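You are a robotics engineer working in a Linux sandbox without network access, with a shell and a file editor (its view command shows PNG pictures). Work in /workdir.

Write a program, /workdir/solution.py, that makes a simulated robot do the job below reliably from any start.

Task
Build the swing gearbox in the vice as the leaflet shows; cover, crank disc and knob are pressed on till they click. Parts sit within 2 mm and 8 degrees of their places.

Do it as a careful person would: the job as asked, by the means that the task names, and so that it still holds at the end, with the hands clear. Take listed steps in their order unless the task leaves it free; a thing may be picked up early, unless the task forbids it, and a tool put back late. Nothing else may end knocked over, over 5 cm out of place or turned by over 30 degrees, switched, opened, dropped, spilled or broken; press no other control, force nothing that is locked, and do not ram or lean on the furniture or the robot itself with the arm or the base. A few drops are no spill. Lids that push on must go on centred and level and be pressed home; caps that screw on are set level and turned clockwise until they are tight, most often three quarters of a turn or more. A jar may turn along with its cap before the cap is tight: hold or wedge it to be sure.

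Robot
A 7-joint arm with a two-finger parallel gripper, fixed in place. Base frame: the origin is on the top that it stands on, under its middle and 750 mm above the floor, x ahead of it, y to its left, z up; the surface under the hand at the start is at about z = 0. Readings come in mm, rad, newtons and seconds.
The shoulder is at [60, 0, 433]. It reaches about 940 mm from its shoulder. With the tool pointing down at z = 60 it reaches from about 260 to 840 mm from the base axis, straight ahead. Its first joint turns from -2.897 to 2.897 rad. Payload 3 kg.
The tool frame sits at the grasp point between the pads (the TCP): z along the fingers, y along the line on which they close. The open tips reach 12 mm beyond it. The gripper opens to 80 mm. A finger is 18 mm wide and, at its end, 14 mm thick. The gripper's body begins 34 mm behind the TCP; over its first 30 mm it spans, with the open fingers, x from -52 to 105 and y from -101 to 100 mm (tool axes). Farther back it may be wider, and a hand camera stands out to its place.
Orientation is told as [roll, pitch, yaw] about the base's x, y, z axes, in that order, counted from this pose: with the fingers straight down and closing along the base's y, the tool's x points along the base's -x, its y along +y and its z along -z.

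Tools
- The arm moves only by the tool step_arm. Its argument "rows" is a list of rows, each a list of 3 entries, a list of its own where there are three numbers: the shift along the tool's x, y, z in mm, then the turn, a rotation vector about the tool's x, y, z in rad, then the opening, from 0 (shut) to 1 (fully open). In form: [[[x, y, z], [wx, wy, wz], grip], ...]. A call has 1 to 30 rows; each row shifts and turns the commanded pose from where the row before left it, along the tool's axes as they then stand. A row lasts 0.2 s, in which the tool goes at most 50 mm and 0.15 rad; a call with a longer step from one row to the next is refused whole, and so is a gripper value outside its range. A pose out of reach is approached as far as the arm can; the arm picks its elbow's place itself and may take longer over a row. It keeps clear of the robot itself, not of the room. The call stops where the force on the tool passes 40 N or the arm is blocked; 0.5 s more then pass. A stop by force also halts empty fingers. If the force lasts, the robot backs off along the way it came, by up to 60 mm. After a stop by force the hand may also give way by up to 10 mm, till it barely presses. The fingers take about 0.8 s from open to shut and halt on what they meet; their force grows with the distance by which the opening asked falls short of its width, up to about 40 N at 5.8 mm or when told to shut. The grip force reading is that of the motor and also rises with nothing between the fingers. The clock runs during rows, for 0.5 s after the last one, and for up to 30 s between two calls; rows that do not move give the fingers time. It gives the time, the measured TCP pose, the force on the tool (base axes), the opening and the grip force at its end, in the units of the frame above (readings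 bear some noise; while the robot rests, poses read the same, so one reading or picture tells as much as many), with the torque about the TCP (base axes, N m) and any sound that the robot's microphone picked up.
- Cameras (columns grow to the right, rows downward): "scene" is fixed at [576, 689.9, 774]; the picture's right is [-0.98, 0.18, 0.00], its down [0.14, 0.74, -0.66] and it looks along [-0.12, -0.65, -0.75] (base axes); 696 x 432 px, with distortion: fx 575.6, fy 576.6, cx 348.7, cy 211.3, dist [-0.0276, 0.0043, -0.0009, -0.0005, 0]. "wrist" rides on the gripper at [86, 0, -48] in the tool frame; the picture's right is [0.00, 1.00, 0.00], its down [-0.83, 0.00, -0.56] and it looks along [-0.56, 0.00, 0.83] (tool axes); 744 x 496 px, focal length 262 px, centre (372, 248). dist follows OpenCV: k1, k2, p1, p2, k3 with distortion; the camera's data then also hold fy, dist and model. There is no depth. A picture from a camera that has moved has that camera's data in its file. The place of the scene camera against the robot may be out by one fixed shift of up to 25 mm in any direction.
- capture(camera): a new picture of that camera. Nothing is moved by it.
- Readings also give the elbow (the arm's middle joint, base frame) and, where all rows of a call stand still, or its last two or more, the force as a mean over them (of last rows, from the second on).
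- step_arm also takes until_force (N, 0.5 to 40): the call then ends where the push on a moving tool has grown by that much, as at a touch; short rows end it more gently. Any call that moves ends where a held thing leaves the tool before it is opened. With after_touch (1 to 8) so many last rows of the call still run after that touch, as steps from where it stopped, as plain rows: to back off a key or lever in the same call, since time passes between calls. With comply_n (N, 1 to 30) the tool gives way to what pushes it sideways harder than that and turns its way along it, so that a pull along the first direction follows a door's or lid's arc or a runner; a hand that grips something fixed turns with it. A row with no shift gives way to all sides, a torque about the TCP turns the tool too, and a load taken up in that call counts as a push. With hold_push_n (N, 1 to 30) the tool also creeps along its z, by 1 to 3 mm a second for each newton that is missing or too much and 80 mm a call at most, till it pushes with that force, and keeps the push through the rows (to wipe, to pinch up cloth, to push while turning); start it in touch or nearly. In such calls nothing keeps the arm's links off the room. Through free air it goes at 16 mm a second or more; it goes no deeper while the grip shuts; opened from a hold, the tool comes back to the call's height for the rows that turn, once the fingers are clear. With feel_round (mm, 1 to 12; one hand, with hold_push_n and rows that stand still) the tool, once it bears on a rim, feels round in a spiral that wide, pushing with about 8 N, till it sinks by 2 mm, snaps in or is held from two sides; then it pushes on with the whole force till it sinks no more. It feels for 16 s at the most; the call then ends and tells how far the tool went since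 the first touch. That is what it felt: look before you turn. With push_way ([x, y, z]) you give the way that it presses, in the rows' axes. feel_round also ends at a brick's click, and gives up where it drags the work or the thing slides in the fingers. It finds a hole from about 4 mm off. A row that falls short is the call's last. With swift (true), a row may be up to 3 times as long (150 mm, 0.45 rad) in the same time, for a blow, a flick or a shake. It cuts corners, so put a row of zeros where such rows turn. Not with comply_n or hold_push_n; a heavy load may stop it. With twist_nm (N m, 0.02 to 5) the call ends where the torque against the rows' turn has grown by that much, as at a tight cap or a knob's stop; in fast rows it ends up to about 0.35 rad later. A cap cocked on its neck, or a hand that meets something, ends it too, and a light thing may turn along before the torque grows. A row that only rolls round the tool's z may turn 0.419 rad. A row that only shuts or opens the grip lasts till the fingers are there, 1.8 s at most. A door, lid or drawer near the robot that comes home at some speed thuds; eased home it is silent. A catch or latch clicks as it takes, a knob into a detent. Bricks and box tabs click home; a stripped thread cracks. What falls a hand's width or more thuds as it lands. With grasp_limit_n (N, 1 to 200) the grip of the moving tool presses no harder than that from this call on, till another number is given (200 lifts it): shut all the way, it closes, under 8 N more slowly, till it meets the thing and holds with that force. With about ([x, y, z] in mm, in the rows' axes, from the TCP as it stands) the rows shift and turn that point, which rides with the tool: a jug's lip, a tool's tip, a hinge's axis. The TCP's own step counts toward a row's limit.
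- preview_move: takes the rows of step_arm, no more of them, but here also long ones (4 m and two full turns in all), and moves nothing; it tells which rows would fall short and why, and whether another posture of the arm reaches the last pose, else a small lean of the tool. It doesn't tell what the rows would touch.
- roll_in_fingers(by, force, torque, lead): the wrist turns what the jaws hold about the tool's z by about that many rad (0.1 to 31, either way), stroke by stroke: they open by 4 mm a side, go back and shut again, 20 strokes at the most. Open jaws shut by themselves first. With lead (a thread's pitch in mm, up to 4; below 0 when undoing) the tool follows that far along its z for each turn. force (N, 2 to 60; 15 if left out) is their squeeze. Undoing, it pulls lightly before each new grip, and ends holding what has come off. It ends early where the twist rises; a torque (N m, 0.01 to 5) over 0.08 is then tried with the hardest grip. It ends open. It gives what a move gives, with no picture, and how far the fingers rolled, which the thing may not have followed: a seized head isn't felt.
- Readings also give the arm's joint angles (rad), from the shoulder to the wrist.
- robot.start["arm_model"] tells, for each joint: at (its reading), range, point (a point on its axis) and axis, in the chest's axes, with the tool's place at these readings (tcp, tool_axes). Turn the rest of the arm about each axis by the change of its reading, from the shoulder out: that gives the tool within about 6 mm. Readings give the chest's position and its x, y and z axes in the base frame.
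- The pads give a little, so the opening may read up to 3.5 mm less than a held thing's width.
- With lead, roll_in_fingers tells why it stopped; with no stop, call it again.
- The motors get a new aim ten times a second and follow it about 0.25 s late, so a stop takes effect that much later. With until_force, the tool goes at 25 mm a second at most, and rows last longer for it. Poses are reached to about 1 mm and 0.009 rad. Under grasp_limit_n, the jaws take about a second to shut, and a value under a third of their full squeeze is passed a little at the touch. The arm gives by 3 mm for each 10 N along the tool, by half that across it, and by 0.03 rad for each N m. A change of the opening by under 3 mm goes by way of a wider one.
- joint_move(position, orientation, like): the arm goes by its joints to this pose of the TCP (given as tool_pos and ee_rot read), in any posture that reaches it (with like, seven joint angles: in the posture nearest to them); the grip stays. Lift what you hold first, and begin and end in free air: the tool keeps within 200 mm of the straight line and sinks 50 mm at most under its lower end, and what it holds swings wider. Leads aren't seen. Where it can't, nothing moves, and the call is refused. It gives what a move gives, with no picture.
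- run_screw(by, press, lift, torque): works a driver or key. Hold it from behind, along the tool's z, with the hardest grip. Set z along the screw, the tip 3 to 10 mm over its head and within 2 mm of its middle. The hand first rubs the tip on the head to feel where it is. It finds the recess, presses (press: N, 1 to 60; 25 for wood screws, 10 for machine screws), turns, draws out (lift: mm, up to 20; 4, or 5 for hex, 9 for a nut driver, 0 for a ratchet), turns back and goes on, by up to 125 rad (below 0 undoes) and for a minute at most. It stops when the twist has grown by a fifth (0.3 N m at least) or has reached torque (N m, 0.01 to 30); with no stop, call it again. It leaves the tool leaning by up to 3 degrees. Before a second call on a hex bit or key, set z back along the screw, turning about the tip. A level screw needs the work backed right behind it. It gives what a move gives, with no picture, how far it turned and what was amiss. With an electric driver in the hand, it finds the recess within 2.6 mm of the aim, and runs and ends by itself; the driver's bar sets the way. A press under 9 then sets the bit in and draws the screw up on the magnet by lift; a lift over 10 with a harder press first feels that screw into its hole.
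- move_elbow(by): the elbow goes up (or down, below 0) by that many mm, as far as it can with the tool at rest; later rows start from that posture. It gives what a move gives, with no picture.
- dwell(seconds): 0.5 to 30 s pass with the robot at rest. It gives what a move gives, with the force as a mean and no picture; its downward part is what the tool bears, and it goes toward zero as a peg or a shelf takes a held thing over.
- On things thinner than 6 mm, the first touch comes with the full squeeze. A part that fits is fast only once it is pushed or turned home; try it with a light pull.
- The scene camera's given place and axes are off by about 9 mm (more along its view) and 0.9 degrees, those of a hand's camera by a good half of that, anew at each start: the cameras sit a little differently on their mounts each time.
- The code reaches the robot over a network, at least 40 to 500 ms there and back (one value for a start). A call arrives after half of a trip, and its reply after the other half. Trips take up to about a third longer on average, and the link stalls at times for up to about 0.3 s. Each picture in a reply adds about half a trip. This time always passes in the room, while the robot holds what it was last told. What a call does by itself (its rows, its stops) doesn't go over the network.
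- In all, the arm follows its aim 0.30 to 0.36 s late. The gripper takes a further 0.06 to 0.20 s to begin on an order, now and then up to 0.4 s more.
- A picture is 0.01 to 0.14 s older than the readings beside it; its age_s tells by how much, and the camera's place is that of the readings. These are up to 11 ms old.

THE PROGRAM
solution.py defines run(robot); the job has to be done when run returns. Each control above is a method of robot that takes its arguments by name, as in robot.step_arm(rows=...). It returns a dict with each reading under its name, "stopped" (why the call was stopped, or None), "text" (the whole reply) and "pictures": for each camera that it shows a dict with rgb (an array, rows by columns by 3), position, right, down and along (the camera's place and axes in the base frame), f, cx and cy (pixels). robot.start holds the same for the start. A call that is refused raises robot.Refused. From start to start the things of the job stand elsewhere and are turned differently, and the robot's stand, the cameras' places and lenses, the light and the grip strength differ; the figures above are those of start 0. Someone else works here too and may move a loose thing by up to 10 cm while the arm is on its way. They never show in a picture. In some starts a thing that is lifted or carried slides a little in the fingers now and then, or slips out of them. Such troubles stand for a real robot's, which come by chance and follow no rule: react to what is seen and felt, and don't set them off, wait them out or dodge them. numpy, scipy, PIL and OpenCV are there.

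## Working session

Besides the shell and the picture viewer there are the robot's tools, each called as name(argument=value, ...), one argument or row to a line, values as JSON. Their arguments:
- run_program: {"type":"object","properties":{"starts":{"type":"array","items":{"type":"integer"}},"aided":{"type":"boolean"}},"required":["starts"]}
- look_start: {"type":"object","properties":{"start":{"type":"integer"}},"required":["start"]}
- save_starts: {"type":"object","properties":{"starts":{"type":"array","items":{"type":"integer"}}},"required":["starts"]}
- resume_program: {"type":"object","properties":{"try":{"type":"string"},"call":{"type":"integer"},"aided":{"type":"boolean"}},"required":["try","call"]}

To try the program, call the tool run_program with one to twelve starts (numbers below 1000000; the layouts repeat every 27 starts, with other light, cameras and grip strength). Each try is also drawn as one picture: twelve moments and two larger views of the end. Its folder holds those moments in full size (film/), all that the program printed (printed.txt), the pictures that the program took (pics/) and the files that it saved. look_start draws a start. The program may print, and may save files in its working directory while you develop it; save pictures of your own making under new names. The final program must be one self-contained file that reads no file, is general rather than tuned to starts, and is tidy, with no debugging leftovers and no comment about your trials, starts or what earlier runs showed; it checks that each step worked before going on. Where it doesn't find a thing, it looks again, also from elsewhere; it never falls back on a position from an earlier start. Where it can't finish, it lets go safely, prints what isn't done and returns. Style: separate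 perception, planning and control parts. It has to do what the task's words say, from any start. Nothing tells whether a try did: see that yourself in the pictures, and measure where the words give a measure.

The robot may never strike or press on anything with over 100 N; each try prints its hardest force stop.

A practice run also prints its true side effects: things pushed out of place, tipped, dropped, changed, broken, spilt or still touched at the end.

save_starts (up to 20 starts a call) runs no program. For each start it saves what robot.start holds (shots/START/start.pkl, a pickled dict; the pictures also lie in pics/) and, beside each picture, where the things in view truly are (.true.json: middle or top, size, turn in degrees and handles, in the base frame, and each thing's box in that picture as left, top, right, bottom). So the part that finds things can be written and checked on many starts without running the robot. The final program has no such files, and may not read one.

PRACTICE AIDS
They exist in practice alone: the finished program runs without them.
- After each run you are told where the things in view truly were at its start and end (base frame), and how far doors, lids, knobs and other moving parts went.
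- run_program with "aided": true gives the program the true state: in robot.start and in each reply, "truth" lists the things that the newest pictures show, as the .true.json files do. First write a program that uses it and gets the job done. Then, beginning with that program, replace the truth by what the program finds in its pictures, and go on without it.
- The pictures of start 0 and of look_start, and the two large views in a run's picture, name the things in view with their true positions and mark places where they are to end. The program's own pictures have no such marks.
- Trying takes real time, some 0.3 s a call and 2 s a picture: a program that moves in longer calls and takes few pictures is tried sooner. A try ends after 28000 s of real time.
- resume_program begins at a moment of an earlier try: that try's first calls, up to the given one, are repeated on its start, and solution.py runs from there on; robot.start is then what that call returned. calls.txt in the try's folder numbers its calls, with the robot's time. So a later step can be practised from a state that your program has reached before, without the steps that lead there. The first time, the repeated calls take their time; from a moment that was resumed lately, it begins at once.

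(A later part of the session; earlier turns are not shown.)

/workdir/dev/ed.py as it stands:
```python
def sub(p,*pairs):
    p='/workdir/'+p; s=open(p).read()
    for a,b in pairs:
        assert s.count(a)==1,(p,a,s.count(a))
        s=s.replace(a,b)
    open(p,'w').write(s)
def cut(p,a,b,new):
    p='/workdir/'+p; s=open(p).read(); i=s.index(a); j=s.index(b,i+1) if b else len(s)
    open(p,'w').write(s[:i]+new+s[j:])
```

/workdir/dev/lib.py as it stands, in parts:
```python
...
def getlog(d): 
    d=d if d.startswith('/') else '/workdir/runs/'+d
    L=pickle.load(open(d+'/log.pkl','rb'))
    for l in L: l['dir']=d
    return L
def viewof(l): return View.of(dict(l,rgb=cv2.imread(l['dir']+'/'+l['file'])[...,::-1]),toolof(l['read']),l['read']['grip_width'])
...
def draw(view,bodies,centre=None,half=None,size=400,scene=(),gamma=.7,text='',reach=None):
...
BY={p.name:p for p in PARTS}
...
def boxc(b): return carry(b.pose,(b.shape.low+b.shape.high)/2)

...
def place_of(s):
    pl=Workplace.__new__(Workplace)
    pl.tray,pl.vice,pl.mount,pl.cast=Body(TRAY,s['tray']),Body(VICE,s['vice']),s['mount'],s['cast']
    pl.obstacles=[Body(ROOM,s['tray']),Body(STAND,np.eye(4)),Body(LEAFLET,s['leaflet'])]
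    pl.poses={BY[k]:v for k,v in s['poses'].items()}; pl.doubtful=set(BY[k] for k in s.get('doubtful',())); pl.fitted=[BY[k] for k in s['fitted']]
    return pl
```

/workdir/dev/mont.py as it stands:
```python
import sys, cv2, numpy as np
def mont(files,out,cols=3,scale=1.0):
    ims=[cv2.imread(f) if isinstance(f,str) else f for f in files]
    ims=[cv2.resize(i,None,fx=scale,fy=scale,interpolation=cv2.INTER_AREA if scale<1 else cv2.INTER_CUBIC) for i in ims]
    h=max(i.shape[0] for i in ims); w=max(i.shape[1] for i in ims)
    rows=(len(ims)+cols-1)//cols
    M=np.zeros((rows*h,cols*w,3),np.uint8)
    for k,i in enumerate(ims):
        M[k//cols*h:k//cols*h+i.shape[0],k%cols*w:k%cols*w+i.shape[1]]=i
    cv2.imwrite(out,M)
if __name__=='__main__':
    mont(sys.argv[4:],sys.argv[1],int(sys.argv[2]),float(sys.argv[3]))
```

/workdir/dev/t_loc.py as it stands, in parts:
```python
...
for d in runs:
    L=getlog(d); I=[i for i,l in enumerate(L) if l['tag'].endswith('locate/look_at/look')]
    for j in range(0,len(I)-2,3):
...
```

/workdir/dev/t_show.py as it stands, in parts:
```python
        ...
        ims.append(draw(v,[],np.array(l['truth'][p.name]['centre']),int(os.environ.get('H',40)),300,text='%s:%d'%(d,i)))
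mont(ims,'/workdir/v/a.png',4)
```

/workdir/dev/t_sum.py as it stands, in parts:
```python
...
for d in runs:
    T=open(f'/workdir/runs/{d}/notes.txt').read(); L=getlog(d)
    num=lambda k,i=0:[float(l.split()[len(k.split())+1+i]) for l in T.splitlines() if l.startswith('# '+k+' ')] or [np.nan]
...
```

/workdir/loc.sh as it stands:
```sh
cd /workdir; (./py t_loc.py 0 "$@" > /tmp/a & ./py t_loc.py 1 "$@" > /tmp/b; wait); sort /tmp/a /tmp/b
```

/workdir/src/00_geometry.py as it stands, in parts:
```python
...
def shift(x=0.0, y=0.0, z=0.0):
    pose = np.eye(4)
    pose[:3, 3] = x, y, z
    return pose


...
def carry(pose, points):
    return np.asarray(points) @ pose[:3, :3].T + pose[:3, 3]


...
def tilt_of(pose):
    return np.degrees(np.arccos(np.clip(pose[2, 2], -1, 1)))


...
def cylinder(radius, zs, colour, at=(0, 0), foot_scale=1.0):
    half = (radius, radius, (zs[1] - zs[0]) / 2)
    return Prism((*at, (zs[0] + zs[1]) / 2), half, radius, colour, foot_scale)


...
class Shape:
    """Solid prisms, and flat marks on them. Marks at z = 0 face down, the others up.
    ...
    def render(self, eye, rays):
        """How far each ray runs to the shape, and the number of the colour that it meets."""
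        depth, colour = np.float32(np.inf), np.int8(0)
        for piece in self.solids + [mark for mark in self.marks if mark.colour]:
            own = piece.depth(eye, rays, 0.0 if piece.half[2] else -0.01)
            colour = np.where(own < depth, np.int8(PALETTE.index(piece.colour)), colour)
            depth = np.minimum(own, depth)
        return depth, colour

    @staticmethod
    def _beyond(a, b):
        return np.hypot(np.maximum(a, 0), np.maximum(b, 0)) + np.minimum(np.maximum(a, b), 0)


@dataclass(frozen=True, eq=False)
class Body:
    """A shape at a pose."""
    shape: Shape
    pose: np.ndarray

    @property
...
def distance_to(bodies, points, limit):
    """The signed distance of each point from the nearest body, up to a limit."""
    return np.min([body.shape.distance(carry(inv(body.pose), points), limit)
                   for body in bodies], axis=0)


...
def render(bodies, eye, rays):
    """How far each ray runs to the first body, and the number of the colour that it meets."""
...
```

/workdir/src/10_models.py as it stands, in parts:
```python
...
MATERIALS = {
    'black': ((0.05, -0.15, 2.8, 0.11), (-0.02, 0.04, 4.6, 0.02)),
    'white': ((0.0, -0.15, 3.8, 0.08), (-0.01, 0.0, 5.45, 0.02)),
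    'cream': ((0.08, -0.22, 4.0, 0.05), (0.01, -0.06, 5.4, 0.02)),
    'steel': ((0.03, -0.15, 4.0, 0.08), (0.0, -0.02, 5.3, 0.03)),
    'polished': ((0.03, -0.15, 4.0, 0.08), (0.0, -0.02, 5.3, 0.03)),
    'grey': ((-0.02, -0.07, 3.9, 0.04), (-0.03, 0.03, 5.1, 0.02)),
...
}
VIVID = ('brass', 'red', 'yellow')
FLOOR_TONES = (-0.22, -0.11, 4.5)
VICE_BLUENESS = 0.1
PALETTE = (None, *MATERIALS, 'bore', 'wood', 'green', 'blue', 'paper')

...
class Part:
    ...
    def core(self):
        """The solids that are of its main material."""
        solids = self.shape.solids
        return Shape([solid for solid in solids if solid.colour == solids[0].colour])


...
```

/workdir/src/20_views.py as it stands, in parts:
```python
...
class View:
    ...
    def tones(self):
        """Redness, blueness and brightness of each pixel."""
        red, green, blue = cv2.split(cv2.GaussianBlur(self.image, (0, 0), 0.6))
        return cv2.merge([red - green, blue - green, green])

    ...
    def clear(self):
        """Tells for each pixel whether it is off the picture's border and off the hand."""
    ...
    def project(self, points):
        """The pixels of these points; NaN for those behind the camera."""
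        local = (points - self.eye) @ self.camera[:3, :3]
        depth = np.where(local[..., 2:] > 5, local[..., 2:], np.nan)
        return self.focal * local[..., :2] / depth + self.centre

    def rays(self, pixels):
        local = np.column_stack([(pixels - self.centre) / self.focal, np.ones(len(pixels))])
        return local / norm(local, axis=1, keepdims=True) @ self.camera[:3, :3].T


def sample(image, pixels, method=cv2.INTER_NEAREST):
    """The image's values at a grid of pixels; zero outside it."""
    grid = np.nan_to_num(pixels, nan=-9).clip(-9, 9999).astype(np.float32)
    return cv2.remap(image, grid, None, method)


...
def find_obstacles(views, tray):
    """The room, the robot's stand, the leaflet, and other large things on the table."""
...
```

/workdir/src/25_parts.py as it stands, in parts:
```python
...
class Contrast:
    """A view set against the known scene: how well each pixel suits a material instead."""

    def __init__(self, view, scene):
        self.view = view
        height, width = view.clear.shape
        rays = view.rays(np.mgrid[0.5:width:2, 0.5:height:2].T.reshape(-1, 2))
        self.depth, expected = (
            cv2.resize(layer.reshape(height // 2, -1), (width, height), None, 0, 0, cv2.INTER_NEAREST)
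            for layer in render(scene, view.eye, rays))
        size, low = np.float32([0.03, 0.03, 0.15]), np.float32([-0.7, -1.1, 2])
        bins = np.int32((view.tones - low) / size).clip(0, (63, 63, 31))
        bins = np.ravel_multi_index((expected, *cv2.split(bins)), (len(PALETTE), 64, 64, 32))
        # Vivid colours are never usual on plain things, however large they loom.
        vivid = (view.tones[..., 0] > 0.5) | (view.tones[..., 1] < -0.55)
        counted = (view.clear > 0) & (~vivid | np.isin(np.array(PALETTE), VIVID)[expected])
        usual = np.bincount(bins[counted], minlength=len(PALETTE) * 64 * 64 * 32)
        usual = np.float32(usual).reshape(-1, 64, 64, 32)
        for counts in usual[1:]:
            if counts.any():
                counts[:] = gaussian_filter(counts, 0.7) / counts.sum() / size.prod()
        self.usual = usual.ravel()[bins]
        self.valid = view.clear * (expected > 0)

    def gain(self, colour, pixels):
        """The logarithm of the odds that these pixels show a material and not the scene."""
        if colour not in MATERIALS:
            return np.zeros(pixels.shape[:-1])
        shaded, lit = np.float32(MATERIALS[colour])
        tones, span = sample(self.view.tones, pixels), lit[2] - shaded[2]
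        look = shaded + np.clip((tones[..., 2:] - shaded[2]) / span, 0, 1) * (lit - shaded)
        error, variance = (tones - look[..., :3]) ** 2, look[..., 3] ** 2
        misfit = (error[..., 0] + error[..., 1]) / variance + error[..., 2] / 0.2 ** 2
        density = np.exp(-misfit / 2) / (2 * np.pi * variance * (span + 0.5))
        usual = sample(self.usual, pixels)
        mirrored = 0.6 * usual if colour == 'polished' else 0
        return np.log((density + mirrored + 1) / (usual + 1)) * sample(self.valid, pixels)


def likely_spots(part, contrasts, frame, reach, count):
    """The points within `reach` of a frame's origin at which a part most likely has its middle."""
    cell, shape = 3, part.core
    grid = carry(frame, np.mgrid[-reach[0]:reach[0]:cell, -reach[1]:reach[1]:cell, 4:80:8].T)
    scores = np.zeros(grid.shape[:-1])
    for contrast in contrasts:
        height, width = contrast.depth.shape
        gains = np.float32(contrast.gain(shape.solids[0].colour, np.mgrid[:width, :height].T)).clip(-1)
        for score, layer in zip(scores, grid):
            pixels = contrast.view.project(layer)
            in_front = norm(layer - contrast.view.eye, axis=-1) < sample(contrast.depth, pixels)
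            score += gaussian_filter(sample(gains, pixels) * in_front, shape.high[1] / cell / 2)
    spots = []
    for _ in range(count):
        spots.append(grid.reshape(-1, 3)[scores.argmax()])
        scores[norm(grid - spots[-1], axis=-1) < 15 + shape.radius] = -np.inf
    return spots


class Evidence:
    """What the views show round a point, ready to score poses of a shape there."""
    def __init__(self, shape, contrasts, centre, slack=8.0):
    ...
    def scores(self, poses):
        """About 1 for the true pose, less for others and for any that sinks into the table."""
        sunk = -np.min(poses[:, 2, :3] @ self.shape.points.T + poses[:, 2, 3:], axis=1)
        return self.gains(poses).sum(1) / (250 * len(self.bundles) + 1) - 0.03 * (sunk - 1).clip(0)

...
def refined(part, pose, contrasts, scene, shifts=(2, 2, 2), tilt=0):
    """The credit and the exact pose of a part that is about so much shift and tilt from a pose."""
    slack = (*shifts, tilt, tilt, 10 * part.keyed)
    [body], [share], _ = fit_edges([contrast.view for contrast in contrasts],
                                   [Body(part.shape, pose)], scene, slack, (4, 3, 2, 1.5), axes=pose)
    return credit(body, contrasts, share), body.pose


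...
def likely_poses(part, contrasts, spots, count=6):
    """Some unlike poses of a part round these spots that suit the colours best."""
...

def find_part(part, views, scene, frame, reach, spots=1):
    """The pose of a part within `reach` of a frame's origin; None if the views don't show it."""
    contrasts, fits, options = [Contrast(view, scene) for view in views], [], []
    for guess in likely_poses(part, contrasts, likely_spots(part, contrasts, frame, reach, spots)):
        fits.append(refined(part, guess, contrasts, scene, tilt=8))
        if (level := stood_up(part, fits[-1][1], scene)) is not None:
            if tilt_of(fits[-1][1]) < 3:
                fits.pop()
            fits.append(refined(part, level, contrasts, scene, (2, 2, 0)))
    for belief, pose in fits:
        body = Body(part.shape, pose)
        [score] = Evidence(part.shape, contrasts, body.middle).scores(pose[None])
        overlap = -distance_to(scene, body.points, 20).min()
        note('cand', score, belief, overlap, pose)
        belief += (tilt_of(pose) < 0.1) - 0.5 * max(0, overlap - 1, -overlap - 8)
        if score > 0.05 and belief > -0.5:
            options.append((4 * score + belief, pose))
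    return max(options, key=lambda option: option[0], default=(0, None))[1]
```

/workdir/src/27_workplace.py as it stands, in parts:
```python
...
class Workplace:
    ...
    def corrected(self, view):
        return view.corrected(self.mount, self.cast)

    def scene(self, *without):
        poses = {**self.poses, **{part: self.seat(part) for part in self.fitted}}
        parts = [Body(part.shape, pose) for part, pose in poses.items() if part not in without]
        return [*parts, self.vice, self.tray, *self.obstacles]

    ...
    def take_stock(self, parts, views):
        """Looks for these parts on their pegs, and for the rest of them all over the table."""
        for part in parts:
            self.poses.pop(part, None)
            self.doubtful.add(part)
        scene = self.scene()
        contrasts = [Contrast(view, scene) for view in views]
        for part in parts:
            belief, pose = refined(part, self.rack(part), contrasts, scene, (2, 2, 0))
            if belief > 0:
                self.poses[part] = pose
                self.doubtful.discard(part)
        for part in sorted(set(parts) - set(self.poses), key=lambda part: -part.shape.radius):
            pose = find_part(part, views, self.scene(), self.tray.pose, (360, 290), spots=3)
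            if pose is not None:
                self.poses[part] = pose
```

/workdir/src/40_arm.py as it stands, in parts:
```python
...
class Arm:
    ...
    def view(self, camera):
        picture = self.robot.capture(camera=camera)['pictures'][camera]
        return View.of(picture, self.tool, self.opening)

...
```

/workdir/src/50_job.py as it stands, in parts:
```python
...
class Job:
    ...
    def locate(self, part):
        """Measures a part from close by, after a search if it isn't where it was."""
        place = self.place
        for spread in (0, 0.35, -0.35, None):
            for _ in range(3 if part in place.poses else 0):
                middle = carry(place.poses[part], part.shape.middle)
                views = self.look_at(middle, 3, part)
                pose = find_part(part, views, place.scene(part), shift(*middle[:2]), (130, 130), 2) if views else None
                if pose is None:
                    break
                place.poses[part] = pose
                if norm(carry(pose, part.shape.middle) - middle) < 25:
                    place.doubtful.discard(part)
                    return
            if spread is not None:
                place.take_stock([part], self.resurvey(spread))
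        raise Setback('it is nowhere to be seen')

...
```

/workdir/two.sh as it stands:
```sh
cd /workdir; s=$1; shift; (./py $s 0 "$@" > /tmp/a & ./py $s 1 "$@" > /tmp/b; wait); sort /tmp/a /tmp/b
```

```bash
cd /workdir && for f in runs/0[123]*/notes.txt; do awk -v f=$f '/grip\/set_opening/{t0=$2; n0=$1} /held thing left the tool/ && !/SETBACK/{print f, t0, $2, $1-n0, substr($0, index($0,$3), 95)}' $f; done | sed 's/runs\///; s/\/notes.txt//' | cut -c1-150; cat dev/t_slip.py
```

```text
029_start6 260s 262s 2 bring/lift/slide [145.8  39.7  65.1] y-0 F [-0. -1. -0.] w 0.1 q3 0.0 stopped in row 3: the hel
030_start12 43s 52s 10 thread/settle/jump [10.4 -0.3 63.5] y90 F [-0. -0. -1.] w 0.0 q3 -0.0 the held thing left the t
030_start17 186s 189s 4 bring/go/swing_to/jump [-175.1   19.5   63.8] y-140 F [-0.  0. -0.] w 0.2 q3 0.3 the held thing
032_start12 1491s 1494s 3 clear_hand/slide_clear/slide [  -0.6 -221.6   81.1] y62 F [ 1.  1. -1.] w 0.1 q3 0.0 stopped in
033_start5 214s 220s 5 bring/go/swing_to/jump [-12.9   0.2 115.1] y-150 F [1. 0. 1.] w 0.0 q3 0.0 the held thing left 
034_start2 97s 108s 5 fetch/set_down/go/swing_to/swing_to/jump [ -15.  -218.1   59.4] y58 F [-0. -0.  0.] w 0.1 q3 0.
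034_start3 336s 344s 5 bring/go/swing_to/swing_to/jump [ 10.7  -0.1 104.5] y130 F [ 0.  1. -1.] w 0.0 q3 -0.0 the held
035_start3 435s 440s 4 bring/go/swing_to/jump [-12.4   0.9 121. ] y90 F [-1. -2.  1.] w 0.0 q3 -0.0 the held thing lef
035_start31 132s 137s 5 bring/go/swing_to/jump [   0.3 -219.   134.5] y60 F [1. 0. 0.] w 0.2 q3 0.0 the held thing left
035_start31 177s 183s 5 bring/go/swing_to/jump [ 10.9   0.5 134.1] y90 F [ 0. -0. -0.] w 0.0 q3 0.0 the held thing left
035_start35 263s 270s 5 fetch/set_down/go/swing_to/swing_to/jump [  11.3 -106.8   98.3] y165 F [ 1. -0.  1.] w 0.0 q3 0
038_start41 425s 432s 5 fetch/stand_up/set_down/go/swing_to/swing_to/jump [  29.2 -148.    92.8] y-29 F [-0.  0.  0.] w
038_start41 490s 499s 6 fetch/stand_up/set_down/go/swing_to/swing_to/jump [  40.4 -255.5   81.1] y139 F [-0.  0.  1.] w
038_start43 913s 926s 7 fetch/stand_up/set_down/go/swing_to/jump [  -0.3 -280.5   94.9] y45 F [1. 1. 0.] w 0.0 q3 -0.0 
038_start44 113s 120s 5 bring/bring/go/swing_to/jump [-4.6  0.2 93.4] y83 F [ 0.  1. -0.] w 0.0 q3 -0.0 the held thing 
038_start46 47s 54s 5 bring/bring/go/swing_to/jump [-114.   -53.9   94.2] y60 F [-0. -0. -0.] w 0.1 q3 -0.0 the held 
from lib import *
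for d in sorted(os.path.basename(d) for a in sys.argv[1:] for d in glob.glob('/workdir/runs/'+a+'*')):
    L=getlog(d); last=None
    for i,l in enumerate(L):
        s=l['state']
        if not s or not s['part']: continue
        p=BY[s['part']]; T=toolof(l['read']); b=Body(p.shape,T@s['held']); t=l['truth'].get(p.name)
        if not t or t['n']!=l['n']: continue
        e=(t['centre']-boxc(b))@T[:3,:3]; dt=t.get('tilt',0)-tilt_of(b.pose)
        if norm(e)>2.2 or abs(dt)>4.5: print(d,i,p.name,l['tag'],e.round(1),t.get('tilt'),'%.0f'%tilt_of(b.pose),l['read']['grip_width'],l['read']['grip_force'])
```

```bash
cd /workdir && cat > dev/t_rs.py <<'E'
"""re-run take_stock on the resurveys of runs; args: half runs..."""
import lib
from lib import *
runs=sorted(os.path.basename(d) for a in sys.argv[2:] for d in glob.glob('/workdir/runs/'+a+'*'))
seen=set(); k=0; ONLY=os.environ.get('ONLY',''); T=0; o=[]
for d in runs:
    L=getlog(d); I=[i for i,l in enumerate(L) if 'review' in l['tag'] and 'survey' in l['tag'] and L[i-1]['tag']!=l['tag']]
    for i in I:
        G=[l for l in L[i:i+5] if l['tag']==L[i]['tag']]; l=G[-1]
        if not l['part']: continue
        p=BY[l['part']]
        if ONLY and p.name.split()[1] not in ONLY: continue
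        t=l['truth'][p.name]; key=(d,p.name,tuple(np.round(np.array(t['centre'])/5)))
        if key in seen: continue
        seen.add(key); k+=1
        if k%2!=int(sys.argv[1]): continue
        pl=place_of(l['state']); vs=[pl.corrected(viewof(x)) for x in G]; t0=time.time(); pl.take_stock([p],vs); T+=time.time()-t0
        e=norm(boxc(Body(p.shape,pl.poses[p]))-t['centre']) if p in pl.poses else 999
        if e>25: print(d[:3]+d[9:],i,p.name.split()[1],carry(inv(pl.vice.pose),t['centre']).round(),'tilt',t.get('tilt',0),'e %.0f'%e)
print(k,'cases %.1fs'%(2*T/k))
E
time sh two.sh t_rs.py 029 03
```

```text
0332 13 washer [-98. -16. 129.] tilt 22 e 999
0332 36 washer [78. 51. 37.] tilt 3 e 999
0335 42 spring [-101.   52.   12.] tilt 0 e 229
03839 42 shaft [-66.   2.  36.] tilt 0 e 999
03840 42 gear [-12.   2.  57.] tilt 64 e 999
03842 100 spring [-84.  43.  14.] tilt 0 e 346
03843 167 knob [ -17. -336.    8.] tilt 80 e 999
03845 35 shaft [-71.   3.  36.] tilt 0 e 999
03846 96 cover [44. 43. 31.] tilt 63 e 999
36 cases 3.0s
36 cases 3.1s
real	0m58.202s
user	1m51.843s
sys	0m1.725s
```

```bash
cd /workdir && time sh loc.sh 029 03
```

```text
03015 78 disc [12.  3. 75.] tilt 0 off 3
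03112 14 washer [-108.  -57.   14.] tilt 90 off 9 got [0.2 0.6 1. ] [  3.3 -14.9  -0. ]
0320 213 spring [-150.  -12.   13.] tilt 90 off 86 got [1.1 1.3 1.7] [ 23.1 -15.3   0. ]
0320 235 cover [-94.  -1.  30.] tilt 27 off 54
0320 29 disc [-63.  65.  16.] tilt 0 off 2 got [ 0.9 -0.4 -3.9] [  80.8    0.  -112.5]
0320 290 knob [ 123. -195.    8.] tilt 93 off 91 got [0.1 4.4 4.8] [ 5.2 -6.1  0. ]
0320 66 washer [-76. -41.  10.] tilt 0 off 48
03212 109 shaft [-117.   35.   35.] tilt 0 off 19
03212 268 spring [-88. -39.  13.] tilt 0 off 43 got [0.4 0.9 3.3] [79.  87.1 -0. ] good [-0.3 -1.   1.4] good [-0.3 -1.   0. ]
03212 287 disc [-116.   20.   18.] tilt 23 off 24 got [0.3 1.5 0.1] [ 2.3  0.4 16.8]
03212 334 disc [-142. -147.   10.] tilt 90 off 91 got [0.8 3.3 0.2] [ 2.4 -5.7  0. ]
03212 45 washer [141. -35.   9.] tilt 0 off 13
03212 93 gear [94. 39. 34.] tilt 36 off 63 got [0.2 1.4 3.4] [ 3.  -1.1  0. ]
03219 194 cover [-89.   2.  28.] tilt 6 off 33
03219 229 disc [-165.  -83.   18.] tilt 90 off 72 got [ 0.4  1.8 -0.6] [ 5.8  0.  -0. ]
03219 77 shaft [-118.  -38.   35.] tilt 0 off 48
03222 125 gear [-87.  -3.  29.] tilt 0 off 30
03222 244 cover [-96. -49.  21.] tilt 14 off 19
0332 18 washer [78. 51. 37.] tilt 3 off 84
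0343 72 disc [ -5. -53.  16.] tilt 0 off 55 got [ 0.1  0.8 -0. ] [  0.7   0.  -88.4]
03839 49 shaft [-66.   2.  36.] tilt 0 off 18
03840 47 gear [-12.   2.  57.] tilt 64 off 48
03841 26 gear [ 17. -83.  22.] tilt 105 off 63
03843 91 cover [62. 53. 24.] tilt 29 off 74
03845 42 shaft [-71.   3.  36.] tilt 0 off 20
03846 101 cover [44. 43. 31.] tilt 63 off 53
359 cases
359 cases
real	4m52.170s
user	9m30.647s
sys	0m4.332s
```

```bash
cd /workdir && cat > dev/t_bg.py <<'E'
from lib import *
import collections
D=collections.defaultdict(list); rng=np.random.default_rng(0)
for d in sorted(glob.glob('/workdir/runs/035*'))+sorted(glob.glob('/workdir/runs/030*')):
    L=getlog(d); S=[l for l in L if l['tag'].endswith('look_at/look')]
    for i in rng.choice(len(S),5):
        l=S[i]; pl=place_of(l['state']); v=pl.corrected(viewof(l)); px=np.mgrid[:744:4,:496:4].T
        _,c=render(pl.scene(),v.eye,v.rays(px.reshape(-1,2))); c=c.reshape(px.shape[:2]); T=sample(v.tones,px); ok=sample(v.clear,px)
        for n in ('green','wood','blue','grey'):
            m=cv2.erode(np.uint8(c==PALETTE.index(n))*ok,np.ones((3,3)))>0; D[n].append(T[m])
ims=[]
for a,b,ra,rb in ((0,2,(-.6,.6),(2.5,5.8)),(1,2,(-.6,.6),(2.5,5.8)),(0,1,(-.6,.6),(-.6,.6))):
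  for n in D:
    T=np.vstack(D[n]); H=np.histogram2d(T[:,b],T[:,a],120,[rb,ra])[0][::-1]; H=np.log10(H/H.max()+1e-4)/4+1
    im=cv2.applyColorMap(cv2.resize(np.uint8(H*255),(240,240)),cv2.COLORMAP_INFERNO); im[:,120]=255; im[::2,[80,160]]=128
    if b==1: im[120]=255
    else:
        for y in (3,4,5): im[int((5.8-y)/3.3*240),::2]=128
    cv2.putText(im,n+' %d%d'%(a,b),(3,14),0,.5,(0,255,255),1); ims.append(im)
mont(ims,'/workdir/v/a.png',4)
E
./py t_bg.py
```

```text
(no output)
```

View /workdir/v/a.png

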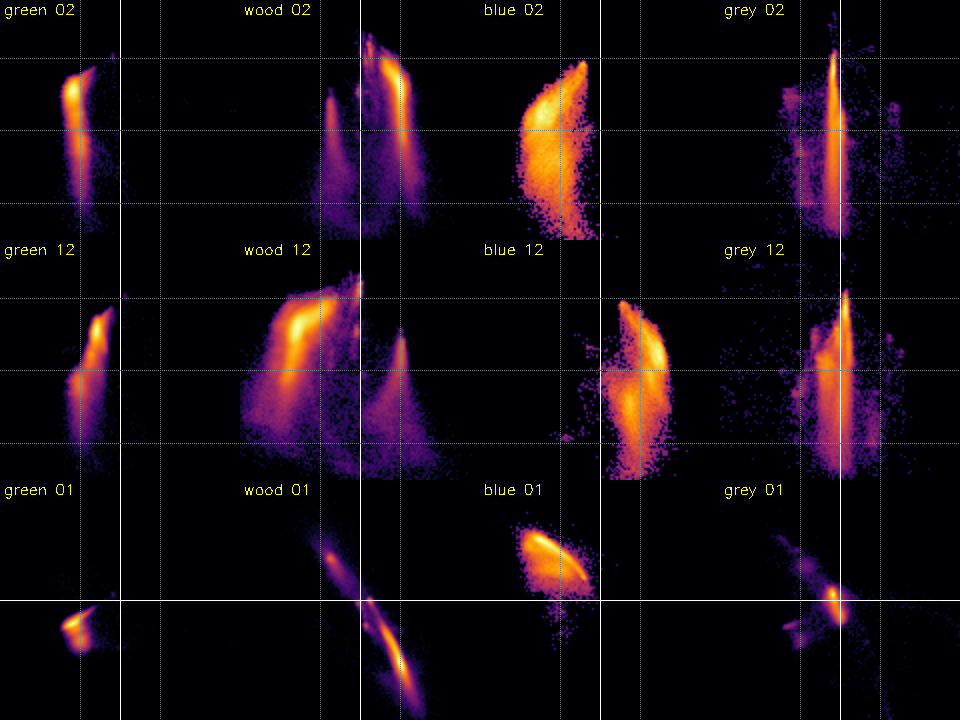

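```bash
cd /workdir && cp -r src /tmp/src_0 && cat > /tmp/e1.py <<'E'
from ed import *
sub('src/25_parts.py',("""        # Vivid colours are never usual on plain things, however large they loom.
        vivid = (view.tones[..., 0] > 0.5) | (view.tones[..., 1] < -0.55)
        counted = (view.clear > 0) & (~vivid | np.isin(np.array(PALETTE), VIVID)[expected])
""","""        counted = (view.clear > 0) & ~self._foreign(view.tones, expected)
"""),("""    def gain(self, colour, pixels):
""","""    @staticmethod
    def _foreign(tones, expected):
        \"\"\"Marks the tones that are never usual on what is expected, however large they loom.\"\"\"
        redness, blueness, brightness = cv2.split(tones)
        vivid = (redness > 0.5) | (blueness < -0.55)
        greyish = (abs(redness + 0.02) < 0.09) & (brightness > 3.6)
        return (vivid & ~np.isin(np.array(PALETTE), VIVID)[expected]
                | greyish & np.isin(np.array(PALETTE), TINTED)[expected])

    def gain(self, colour, pixels):
"""),("def likely_spots(part, contrasts, frame, reach, count):","def likely_spots(part, contrasts, scene, frame, reach, count):"),
("    scores = np.zeros(grid.shape[:-1])\n","    scores = np.where(distance_to(scene, grid, 99) < shape.radius + 6, 0, -np.inf)\n".replace('99','shape.radius + 7')),
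("    for guess in likely_poses(part, contrasts, likely_spots(part, contrasts, frame, reach, spots)):","    spots = likely_spots(part, contrasts, scene, frame, reach, spots)\n    for guess in likely_poses(part, contrasts, spots):"))
sub('src/10_models.py',("VIVID = ('brass', 'red', 'yellow')\n","VIVID = ('brass', 'red', 'yellow')\nTINTED = ('wood', 'green', 'blue')\n"),("(None, *MATERIALS, 'bore', 'wood', 'green', 'blue', 'paper')","(None, *MATERIALS, *TINTED, 'bore', 'paper')"),
("'cream': ((0.08, -0.22, 4.0, 0.05)","'cream': ((0.03, -0.18, 4.0, 0.065)"))
E
./py /tmp/e1.py && time sh two.sh t_rs.py 029 03 && sh loc.sh 029 03
```

```text
0332 13 washer [-98. -16. 129.] tilt 22 e 999
0332 36 washer [78. 51. 37.] tilt 3 e 999
0335 42 spring [-101.   52.   12.] tilt 0 e 229
03839 42 shaft [-66.   2.  36.] tilt 0 e 235
03840 42 gear [-12.   2.  57.] tilt 64 e 305
03842 100 spring [-84.  43.  14.] tilt 0 e 355
03843 167 knob [ -17. -336.    8.] tilt 80 e 243
03843 63 spring [-91.  46.  14.] tilt 0 e 263
03845 35 shaft [-71.   3.  36.] tilt 0 e 266
36 cases 3.4s
36 cases 3.5s
03015 78 disc [12.  3. 75.] tilt 0 off 3 got [0.1 2.1 2. ] [ 39.3   8.8 -69.8]
03112 14 washer [-108.  -57.   14.] tilt 90 off 9 got [0.2 0.6 1. ] [  3.3 -14.9  -0. ]
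03120 64 knob [ 4. 85. 18.] tilt 0 off 378 got [ 1.6 -0.2 -0.5] [276.3  32.2   0. ]
03121 71 knob [  -4. -221.   11.] tilt 0 off 1
03122 54 disc [ 129. -119.    7.] tilt 0 off 2 got [1.5 2.8 0. ] [  0.9   0.  -82.2]
0320 123 shaft [-144.  -45.   15.] tilt 85 off 37 got [ 0.4  0.2 -4.6] [ 63.7 -44.1   0. ]
0320 213 spring [-150.  -12.   13.] tilt 90 off 86 got [1.8 1.9 0.7] [ 22.9 -35.8  -0. ]
0320 284 disc [-139. -226.    8.] tilt 0 off 2 got [ 2.1  0.6 -7.1] [41.2 12.2 -7.8]
0320 29 disc [-63.  65.  16.] tilt 0 off 2 got [ 2.1  0.7 -0. ] [90.6  0.  67.3]
0320 290 knob [ 123. -195.    8.] tilt 93 off 91 got [0.1 4.5 6.7] [ 7.8 -9.  -0. ]
0320 66 washer [-76. -41.  10.] tilt 0 off 48
03212 268 spring [-88. -39.  13.] tilt 0 off 43 got [0.5 1.1 3.3] [79.  87.1 -0. ] good [-0.4 -1.4  0. ]
03212 287 disc [-116.   20.   18.] tilt 23 off 24 got [1.  2.7 0.2] [ 2.3  0.8 -1.4]
03212 334 disc [-142. -147.   10.] tilt 90 off 91 got [1.  3.7 0.2] [ 2.4 -5.7  0. ]
03212 39 knob [ 35. 114.  10.] tilt 0 off 2 got [ 2.3  2.2 -0.2] [97.8 67.3 -0. ]
03212 45 washer [141. -35.   9.] tilt 0 off 13
03219 185 spring [137. -73.  13.] tilt 0 off 28 got [ 2.6  2.4 -6.7] [79.6 62.4  0. ] good [ 2.1  2.8 -0. ]
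03219 194 cover [-89.   2.  28.] tilt 6 off 33 got [2.1 4.  0.8] [   1.4  164.4 -180. ] good [2.2 3.  1.8] good [2.2 2.4 3.3]
03219 229 disc [-165.  -83.   18.] tilt 90 off 72 got [ 2.5  1.5 -1.5] [ 90.6 -75.7   0. ]
03219 77 shaft [-118.  -38.   35.] tilt 0 off 48 got [ 1.2  0.3 -6.7] [47.4 88.3 -0. ]
03222 238 spring [-105.   39.   14.] tilt 0 off 12 got [ 1.6  0.5 -5.9] [104.7  51.5   0. ]
0332 18 washer [78. 51. 37.] tilt 3 off 84
03635 25 spring [  70. -220.    6.] tilt 0 off 1
03839 49 shaft [-66.   2.  36.] tilt 0 off 18
03840 47 gear [-12.   2.  57.] tilt 64 off 48
03843 174 knob [ -17. -336.    8.] tilt 80 off 58 got [2.1 0.2 0.3] [48.  -6.9 -0. ]
03846 101 cover [44. 43. 31.] tilt 63 off 53 got [ 0.4  3.3 -3.9] [17.5 43.1  0. ]
359 cases
359 cases
real	1m4.130s
user	2m3.133s
sys	0m2.799s
```

```bash
cd /workdir && cat > dev/t_got.py <<'E'
from lib import *
rows=[]
for a in sys.argv[1:]:
    d,i=a.split(':'); d=d[:3]+'_start'+d[3:]; L=getlog(d); G=L[int(i):int(i)+3]; l=G[-1]; p=BY[l['part']]; pl=place_of(l['state']); t=l['truth'][p.name]; c=np.array(t['centre']); sc=pl.scene(p)
    vs=[pl.corrected(viewof(x)) for x in G]; m=carry(pl.poses[p],p.shape.middle)
    P=find_part(p,vs,sc,shift(*m[:2]),(130,130),2); B=[Body(p.shape,P)] if P is not None else []
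    rows.append(np.hstack([draw(v,B,B[0].middle if B else c,p.shape.radius+15,160,text=a) for v in vs]+[draw(v,[],c,p.shape.radius+15,160) for v in vs]))
cv2.imwrite('/workdir/v/a.png',np.vstack(rows))
E
./py t_got.py 03121:71 0320:284 0320:29 03212:39 03219:185 03222:238 03635:25
```

```text
(no output)
```

View /workdir/v/a.png

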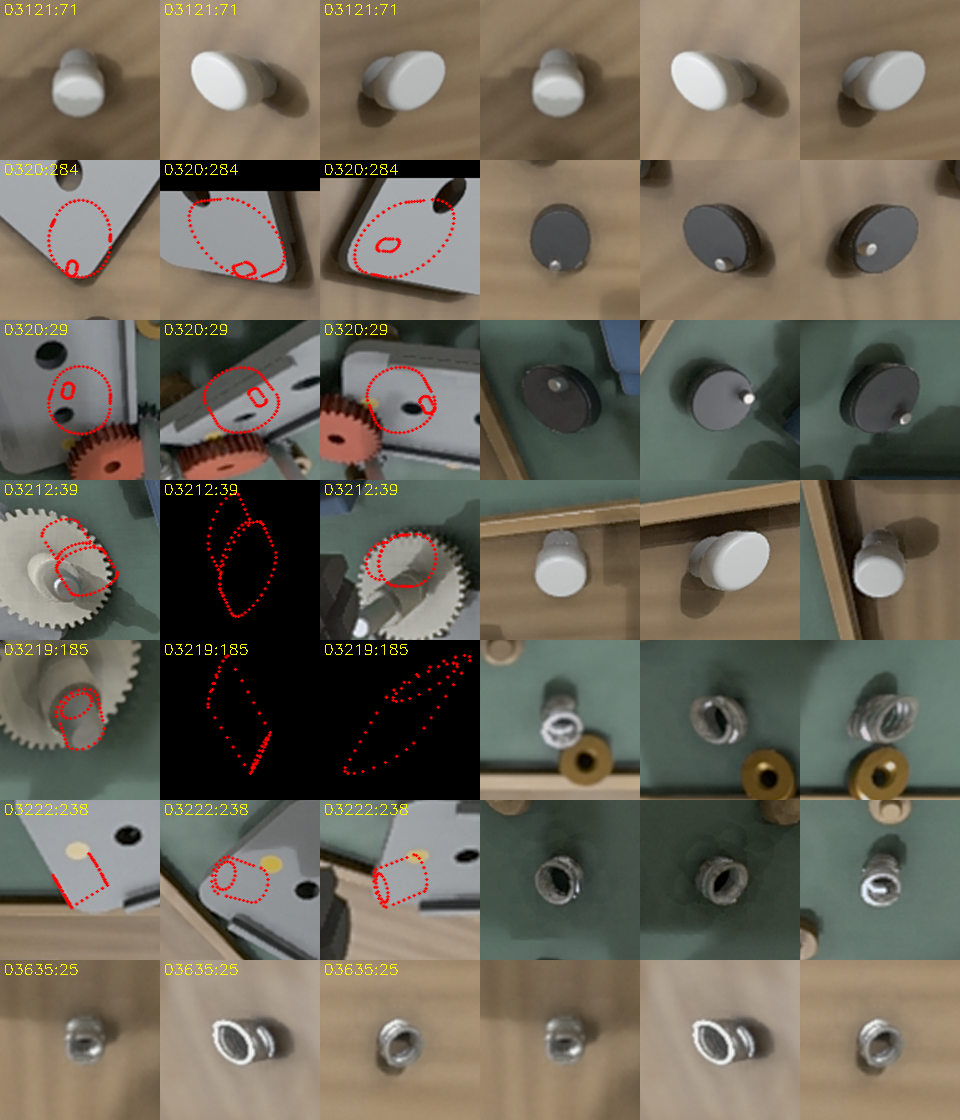

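```bash
cd /workdir && cat > /tmp/e1.py <<'E'
from ed import *
sub('src/25_parts.py',("    def __init__(self, view, scene):\n        self.view = view\n","    def __init__(self, view, scene, for_large=False):\n        self.view = view\n"),
("""        counted = (view.clear > 0) & ~self._foreign(view.tones, expected)
""","""        # What is sought must not pass for usual, however large it looms.
        redness, blueness, brightness = cv2.split(view.tones)
        sought = ((redness > 0.5) | (blueness < -0.55)) & ~np.isin(np.array(PALETTE), VIVID)[expected]
        if for_large:
            greyish = (abs(redness + 0.02) < 0.09) & (brightness > 3.6)
            sought |= greyish & np.isin(np.array(PALETTE), ('green', 'blue'))[expected]
        counted = (view.clear > 0) & ~sought
"""),("[Contrast(view, scene) for view in views], [], []","[Contrast(view, scene, part.shape.radius > 20) for view in views], [], []"))
cut('src/25_parts.py',"    @staticmethod\n    def _foreign","    def gain(","")
sub('src/10_models.py',("TINTED = ('wood', 'green', 'blue')\n",""),("(None, *MATERIALS, *TINTED, 'bore', 'paper')","(None, *MATERIALS, 'bore', 'wood', 'green', 'blue', 'paper')"),
("'polished': ((0.03, -0.15, 4.0, 0.08)","'polished': ((-0.02, -0.12, 3.9, 0.12)"))
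E
./py /tmp/e1.py && export ONLY=gear,cover,shaft && sh two.sh t_rs.py 029 03 && sh loc.sh 029 03
```

```text
03839 42 shaft [-66.   2.  36.] tilt 0 e 248
03845 35 shaft [-71.   3.  36.] tilt 0 e 266
12 cases 4.3s
12 cases 4.4s
03125 15 gear [-211. -147.   10.] tilt 112 off 11 good [-0.   0.3  0.8] good [-0.2 -2.6  3.1]
0320 123 shaft [-144.  -45.   15.] tilt 85 off 37 got [0.7 0.  0.4] [70.2 14.4 -0. ]
03212 109 shaft [-117.   35.   35.] tilt 0 off 19
03219 194 cover [-89.   2.  28.] tilt 6 off 33 got [2.1 4.  0.8] [   1.4  164.4 -180. ] good [2.2 3.  1.8] good [2.2 2.4 3.3]
03219 77 shaft [-118.  -38.   35.] tilt 0 off 48 got [ 1.3  0.6 -7. ] [49.6 85.9  0. ]
03222 139 shaft [ 141. -164.    4.] tilt 92 off 43 got [0.3 0.8 0.8] [ 21.  -42.7  -0. ]
03222 169 shaft [  26. -248.    4.] tilt 92 off 37 got [0.5 1.8 4.8] [2.3 5.  0. ]
03839 49 shaft [-66.   2.  36.] tilt 0 off 18
03840 47 gear [-12.   2.  57.] tilt 64 off 48
03846 101 cover [44. 43. 31.] tilt 63 off 53 got [ 0.4  3.3 -3.9] [17.5 43.1  0. ]
130 cases
130 cases
```

```bash
cd /workdir && cat > /tmp/e1.py <<'E'
from ed import *
sub('src/10_models.py',("'polished': ((-0.02, -0.12, 3.9, 0.12)","'polished': ((0.03, -0.15, 4.0, 0.08)"),("'cream': ((0.03, -0.18, 4.0, 0.065)","'cream': ((0.06, -0.22, 4.0, 0.075)"))
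E
./py /tmp/e1.py; cat > dev/t_spots.py <<'E'
from lib import *
rows=[]
for a in sys.argv[1:]:
    d,i=a.split(':'); d=d[:3]+'_start'+d[3:]; L=getlog(d); sv='survey' in L[int(i)]['tag']; G=L[int(i):int(i)+3+2*sv]; l=G[-1]; p=BY[l['part']]; pl=place_of(l['state']); t=l['truth'][p.name]; c=np.array(t['centre']); sc=pl.scene(p)
    vs=[pl.corrected(viewof(x)) for x in G]; C=[Contrast(v,sc,p.shape.radius>20) for v in vs]
    P=shift(*c-(0,0,0.5))@shift(*-(p.shape.low+p.shape.high)/2); core=carry(P,p.core.middle)
    S=likely_spots(p,C,sc,*((pl.tray.pose,(360,290)) if sv else (shift(*pl.poses[p][:2,3]),(130,130))),8)
    print(a,[int(norm(s-core)) for s in S],'upright',Evidence(p.shape,C,c).scores(P[None]),'%.1f'%refined(p,P,C,sc)[0])
    def best(s):
        g=[k.gain(p.core.solids[0].colour,k.view.project(s[None,None])+np.mgrid[-2:3,-2:3].T).mean() for k in C]; return vs[int(np.argmax(g))]
    rows.append(np.hstack([draw(best(s),[Body(Shape([cylinder(1,(-1,1),None)]),shift(*s))],s,30,120,text=' '.join('%.0f'%x for x in carry(inv(pl.tray.pose),s))) for s in [core]+S]))
cv2.imwrite('/workdir/v/a.png',np.vstack(rows))
E
./py t_spots.py 03212:109 03219:77 03839:49 03845:42 03839:42 03845:35 0335:42 03842:100
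```

```text
03212:109 [21, 5, 77, 110, 83, 131, 131, 98] upright [0.33] 2.6
03219:77 [82, 56, 69, 71, 55, 89, 28, 32] upright [0.05] 1.5
03839:49 [97, 114, 3, 89, 101, 106, 114, 93] upright [0.23] 2.4
03845:42 [120, 2, 105, 115, 56, 98, 104, 93] upright [0.15] 0.8
03839:42 [237, 237, 186, 319, 216, 211, 102, 173] upright [0.12] 2.4
03845:35 [264, 238, 291, 97, 228, 214, 329, 283] upright [0.13] 2.1
0335:42 [7, 230, 210, 243, 206, 189, 222, 171] upright [1.68] 2.4
03842:100 [2, 350, 334, 363, 329, 213, 179, 194] upright [1.49] 2.3
```

View /workdir/v/a.png

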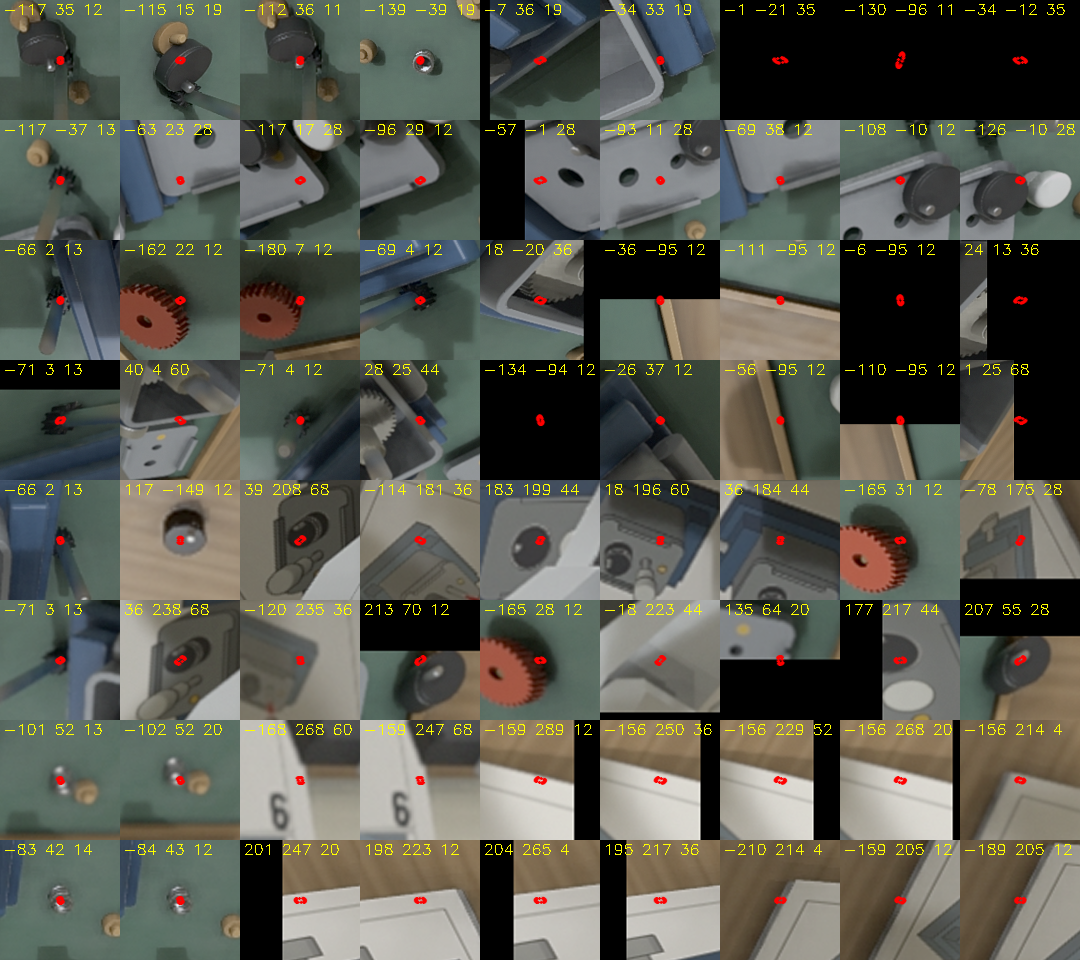

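```bash
cd /workdir && cat > /tmp/e1.py <<'E'
from ed import *
sub('src/25_parts.py',("    scores = np.where(distance_to(scene, grid, shape.radius + 7) < shape.radius + 6, 0, -np.inf)\n",
"""    room = distance_to(scene, grid, shape.radius + 7)
    scores = np.where((room > min(3.4, shape.halves.min()) - 0.5) & (room < shape.radius + 6), 0, -np.inf)
"""),
("        self.valid = view.clear * (expected > 0)\n","        self.valid = view.clear * (expected > 0)\n        self.off_leaflet = cv2.erode(np.uint8(expected != PALETTE.index('paper')), np.ones((25, 25)))\n"),
("        gains = np.float32(contrast.gain(shape.solids[0].colour, np.mgrid[:width, :height].T)).clip(-1)\n",
"        gains = contrast.gain(shape.solids[0].colour, np.mgrid[:width, :height].T)\n        gains = np.float32(gains).clip(-1) * contrast.off_leaflet\n"),
("frame, reach, spots=1):","frame, reach):"),("    spots = likely_spots(part, contrasts, scene, frame, reach, spots)\n    for guess in likely_poses(part, contrasts, spots):","    for guess in likely_poses(part, contrasts, likely_spots(part, contrasts, scene, frame, reach)):"),
("scene, frame, reach, count):","scene, frame, reach, count=4):"))
sub('src/27_workplace.py',("self.tray.pose, (360, 290), spots=3)","self.tray.pose @ shift(y=-55), (380, 345))"))
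sub('src/50_job.py',("(130, 130), 2) if","(130, 130)) if"))
sub('dev/t_loc.py',("(130,130),2)","(130,130))")); sub('dev/t_got.py',("(130,130),2)","(130,130))"))
E
./py /tmp/e1.py && time sh two.sh t_rs.py 029 03 && time sh loc.sh 029 03
```

```text
0332 13 washer [-98. -16. 129.] tilt 22 e 999
0332 36 washer [78. 51. 37.] tilt 3 e 999
03839 42 shaft [-66.   2.  36.] tilt 0 e 493
03842 100 spring [-84.  43.  14.] tilt 0 e 430
03845 35 shaft [-71.   3.  36.] tilt 0 e 407
36 cases 3.9s
36 cases 4.3s
03015 78 disc [12.  3. 75.] tilt 0 off 3
03112 14 washer [-108.  -57.   14.] tilt 90 off 9 got [0.3 2.6 0.4] [ 2.3 -0.6 -0. ]
0320 123 shaft [-144.  -45.   15.] tilt 85 off 37 got [ 0.7 -0.2  0.4] [70.5 16.2 -0. ]
0320 213 spring [-150.  -12.   13.] tilt 90 off 86 got [1.1 1.3 1.7] [ 23.1 -15.3   0. ]
0320 29 disc [-63.  65.  16.] tilt 0 off 2 got [ 0.9 -0.1 -0. ] [ 85.8   0.  -65. ]
0320 290 knob [ 123. -195.    8.] tilt 93 off 91 got [0.1 4.4 4.8] [ 5.2 -6.1  0. ]
0320 66 washer [-76. -41.  10.] tilt 0 off 48
03212 109 shaft [-117.   35.   35.] tilt 0 off 19
03212 268 spring [-88. -39.  13.] tilt 0 off 43 got [0.4 0.9 3.3] [79.  87.1 -0. ]
03212 287 disc [-116.   20.   18.] tilt 23 off 24 got [0.3 1.5 0.1] [ 2.3  0.4 16.8]
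03212 334 disc [-142. -147.   10.] tilt 90 off 91 got [ 0.8  3.3 -0.1] [ 2.6 -5.7  0. ]
03212 45 washer [141. -35.   9.] tilt 0 off 13
03219 194 cover [-89.   2.  28.] tilt 6 off 33 got [2.1 4.  0.8] [   1.4  164.4 -180. ] good [2.2 3.  1.8] good [2.2 2.4 3.3]
03219 229 disc [-165.  -83.   18.] tilt 90 off 72 got [ 0.4  1.8 -0.6] [ 5.8  0.  -0. ]
03219 77 shaft [-118.  -38.   35.] tilt 0 off 48 got [ 1.3  0.9 -5.8] [51.5 86.7 -0. ]
0332 18 washer [78. 51. 37.] tilt 3 off 84
0343 72 disc [ -5. -53.  16.] tilt 0 off 55 got [ 0.1  0.8 -0. ] [  0.7   0.  -88.4]
03840 47 gear [-12.   2.  57.] tilt 64 off 48
03846 101 cover [44. 43. 31.] tilt 63 off 53 got [ 0.4  3.3 -3.9] [17.5 43.1  0. ]
359 cases
359 cases
real	1m19.927s
user	2m22.630s
sys	0m3.508s

real	5m49.701s
user	10m58.459s
sys	0m2.075s
```

```bash
cd /workdir && cat > dev/t_got2.py <<'E'
import lib
from lib import *
rows=[]; N=[]; lib.note=lambda *a: N.append(a)
for a in sys.argv[1:]:
    d,i=a.split(':'); d=d[:3]+'_start'+d[3:]; L=getlog(d); G=L[int(i):int(i)+5]; l=G[-1]; p=BY[l['part']]; pl=place_of(l['state']); t=l['truth'][p.name]; c=np.array(t['centre'])
    vs=[pl.corrected(viewof(x)) for x in G]; pl.obstacles=find_obstacles([pl.corrected(viewof(x)) for x in L if x['tag']=='get_bearings/survey'],pl.tray); N.clear(); pl.take_stock([p],vs)
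    B=[Body(p.shape,pl.poses[p])] if p in pl.poses else []
    print(a,len(pl.obstacles),*['%s e%.0f t%.0f|'%(np.round(n[1:4],2),norm(boxc(Body(p.shape,n[4]))-c),tilt_of(n[4])) for n in N if n[0]=='cand'])
    rows.append(np.hstack([draw(v,B,B[0].middle if B else c,60,200,text=a+str(B and carry(inv(pl.tray.pose),B[0].middle).round())) for v in vs]))
cv2.imwrite('/workdir/v/a.png',np.vstack(rows))
E
./py t_got2.py 03839:42 03842:100 03845:35 03840:42
```

```text
03839:42 5 [ 0.1   0.16 -5.1 ] e396 t89| [  0.07  -0.81 -10.31] e366 t64| [  0.09  -0.99 -10.34] e375 t81| [ 0.09 -0.16  0.62] e411 t91| [ 0.09 -0.32 -9.12] e389 t94| [ 0.05 -0.06 -8.6 ] e364 t73|
03842:100 5 [0.48 1.46 3.94] e4 t29| [ 0.72  0.7  -0.35] e430 t59| [ 0.51  0.34 -2.2 ] e440 t92| [ 0.54  0.52 -3.5 ] e437 t92| [ 0.48  0.34 -1.62] e442 t88| [  0.51   0.27 -12.65] e398 t93|
03845:35 5 [ 0.14 -0.5  -1.02] e422 t88| [0.01 1.24 4.09] e534 t88| [0.1  1.21 0.84] e522 t78| [ 0.12 -0.36 -0.15] e426 t87| [ 0.14 -0.46 -1.22] e416 t102| [ 0.08  0.03 -5.13] e511 t93|
03840:42 5 [0.12 1.73 0.47] e0 t64| [0.1  0.37 1.53] e284 t144| [ 0.09 -0.55  0.92] e293 t115| [ 0.07 -0.73 -4.16] e293 t138| [ 0.09  1.41 23.6 ] e473 t123| [-0.01  0.82 29.06] e465 t54|
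```

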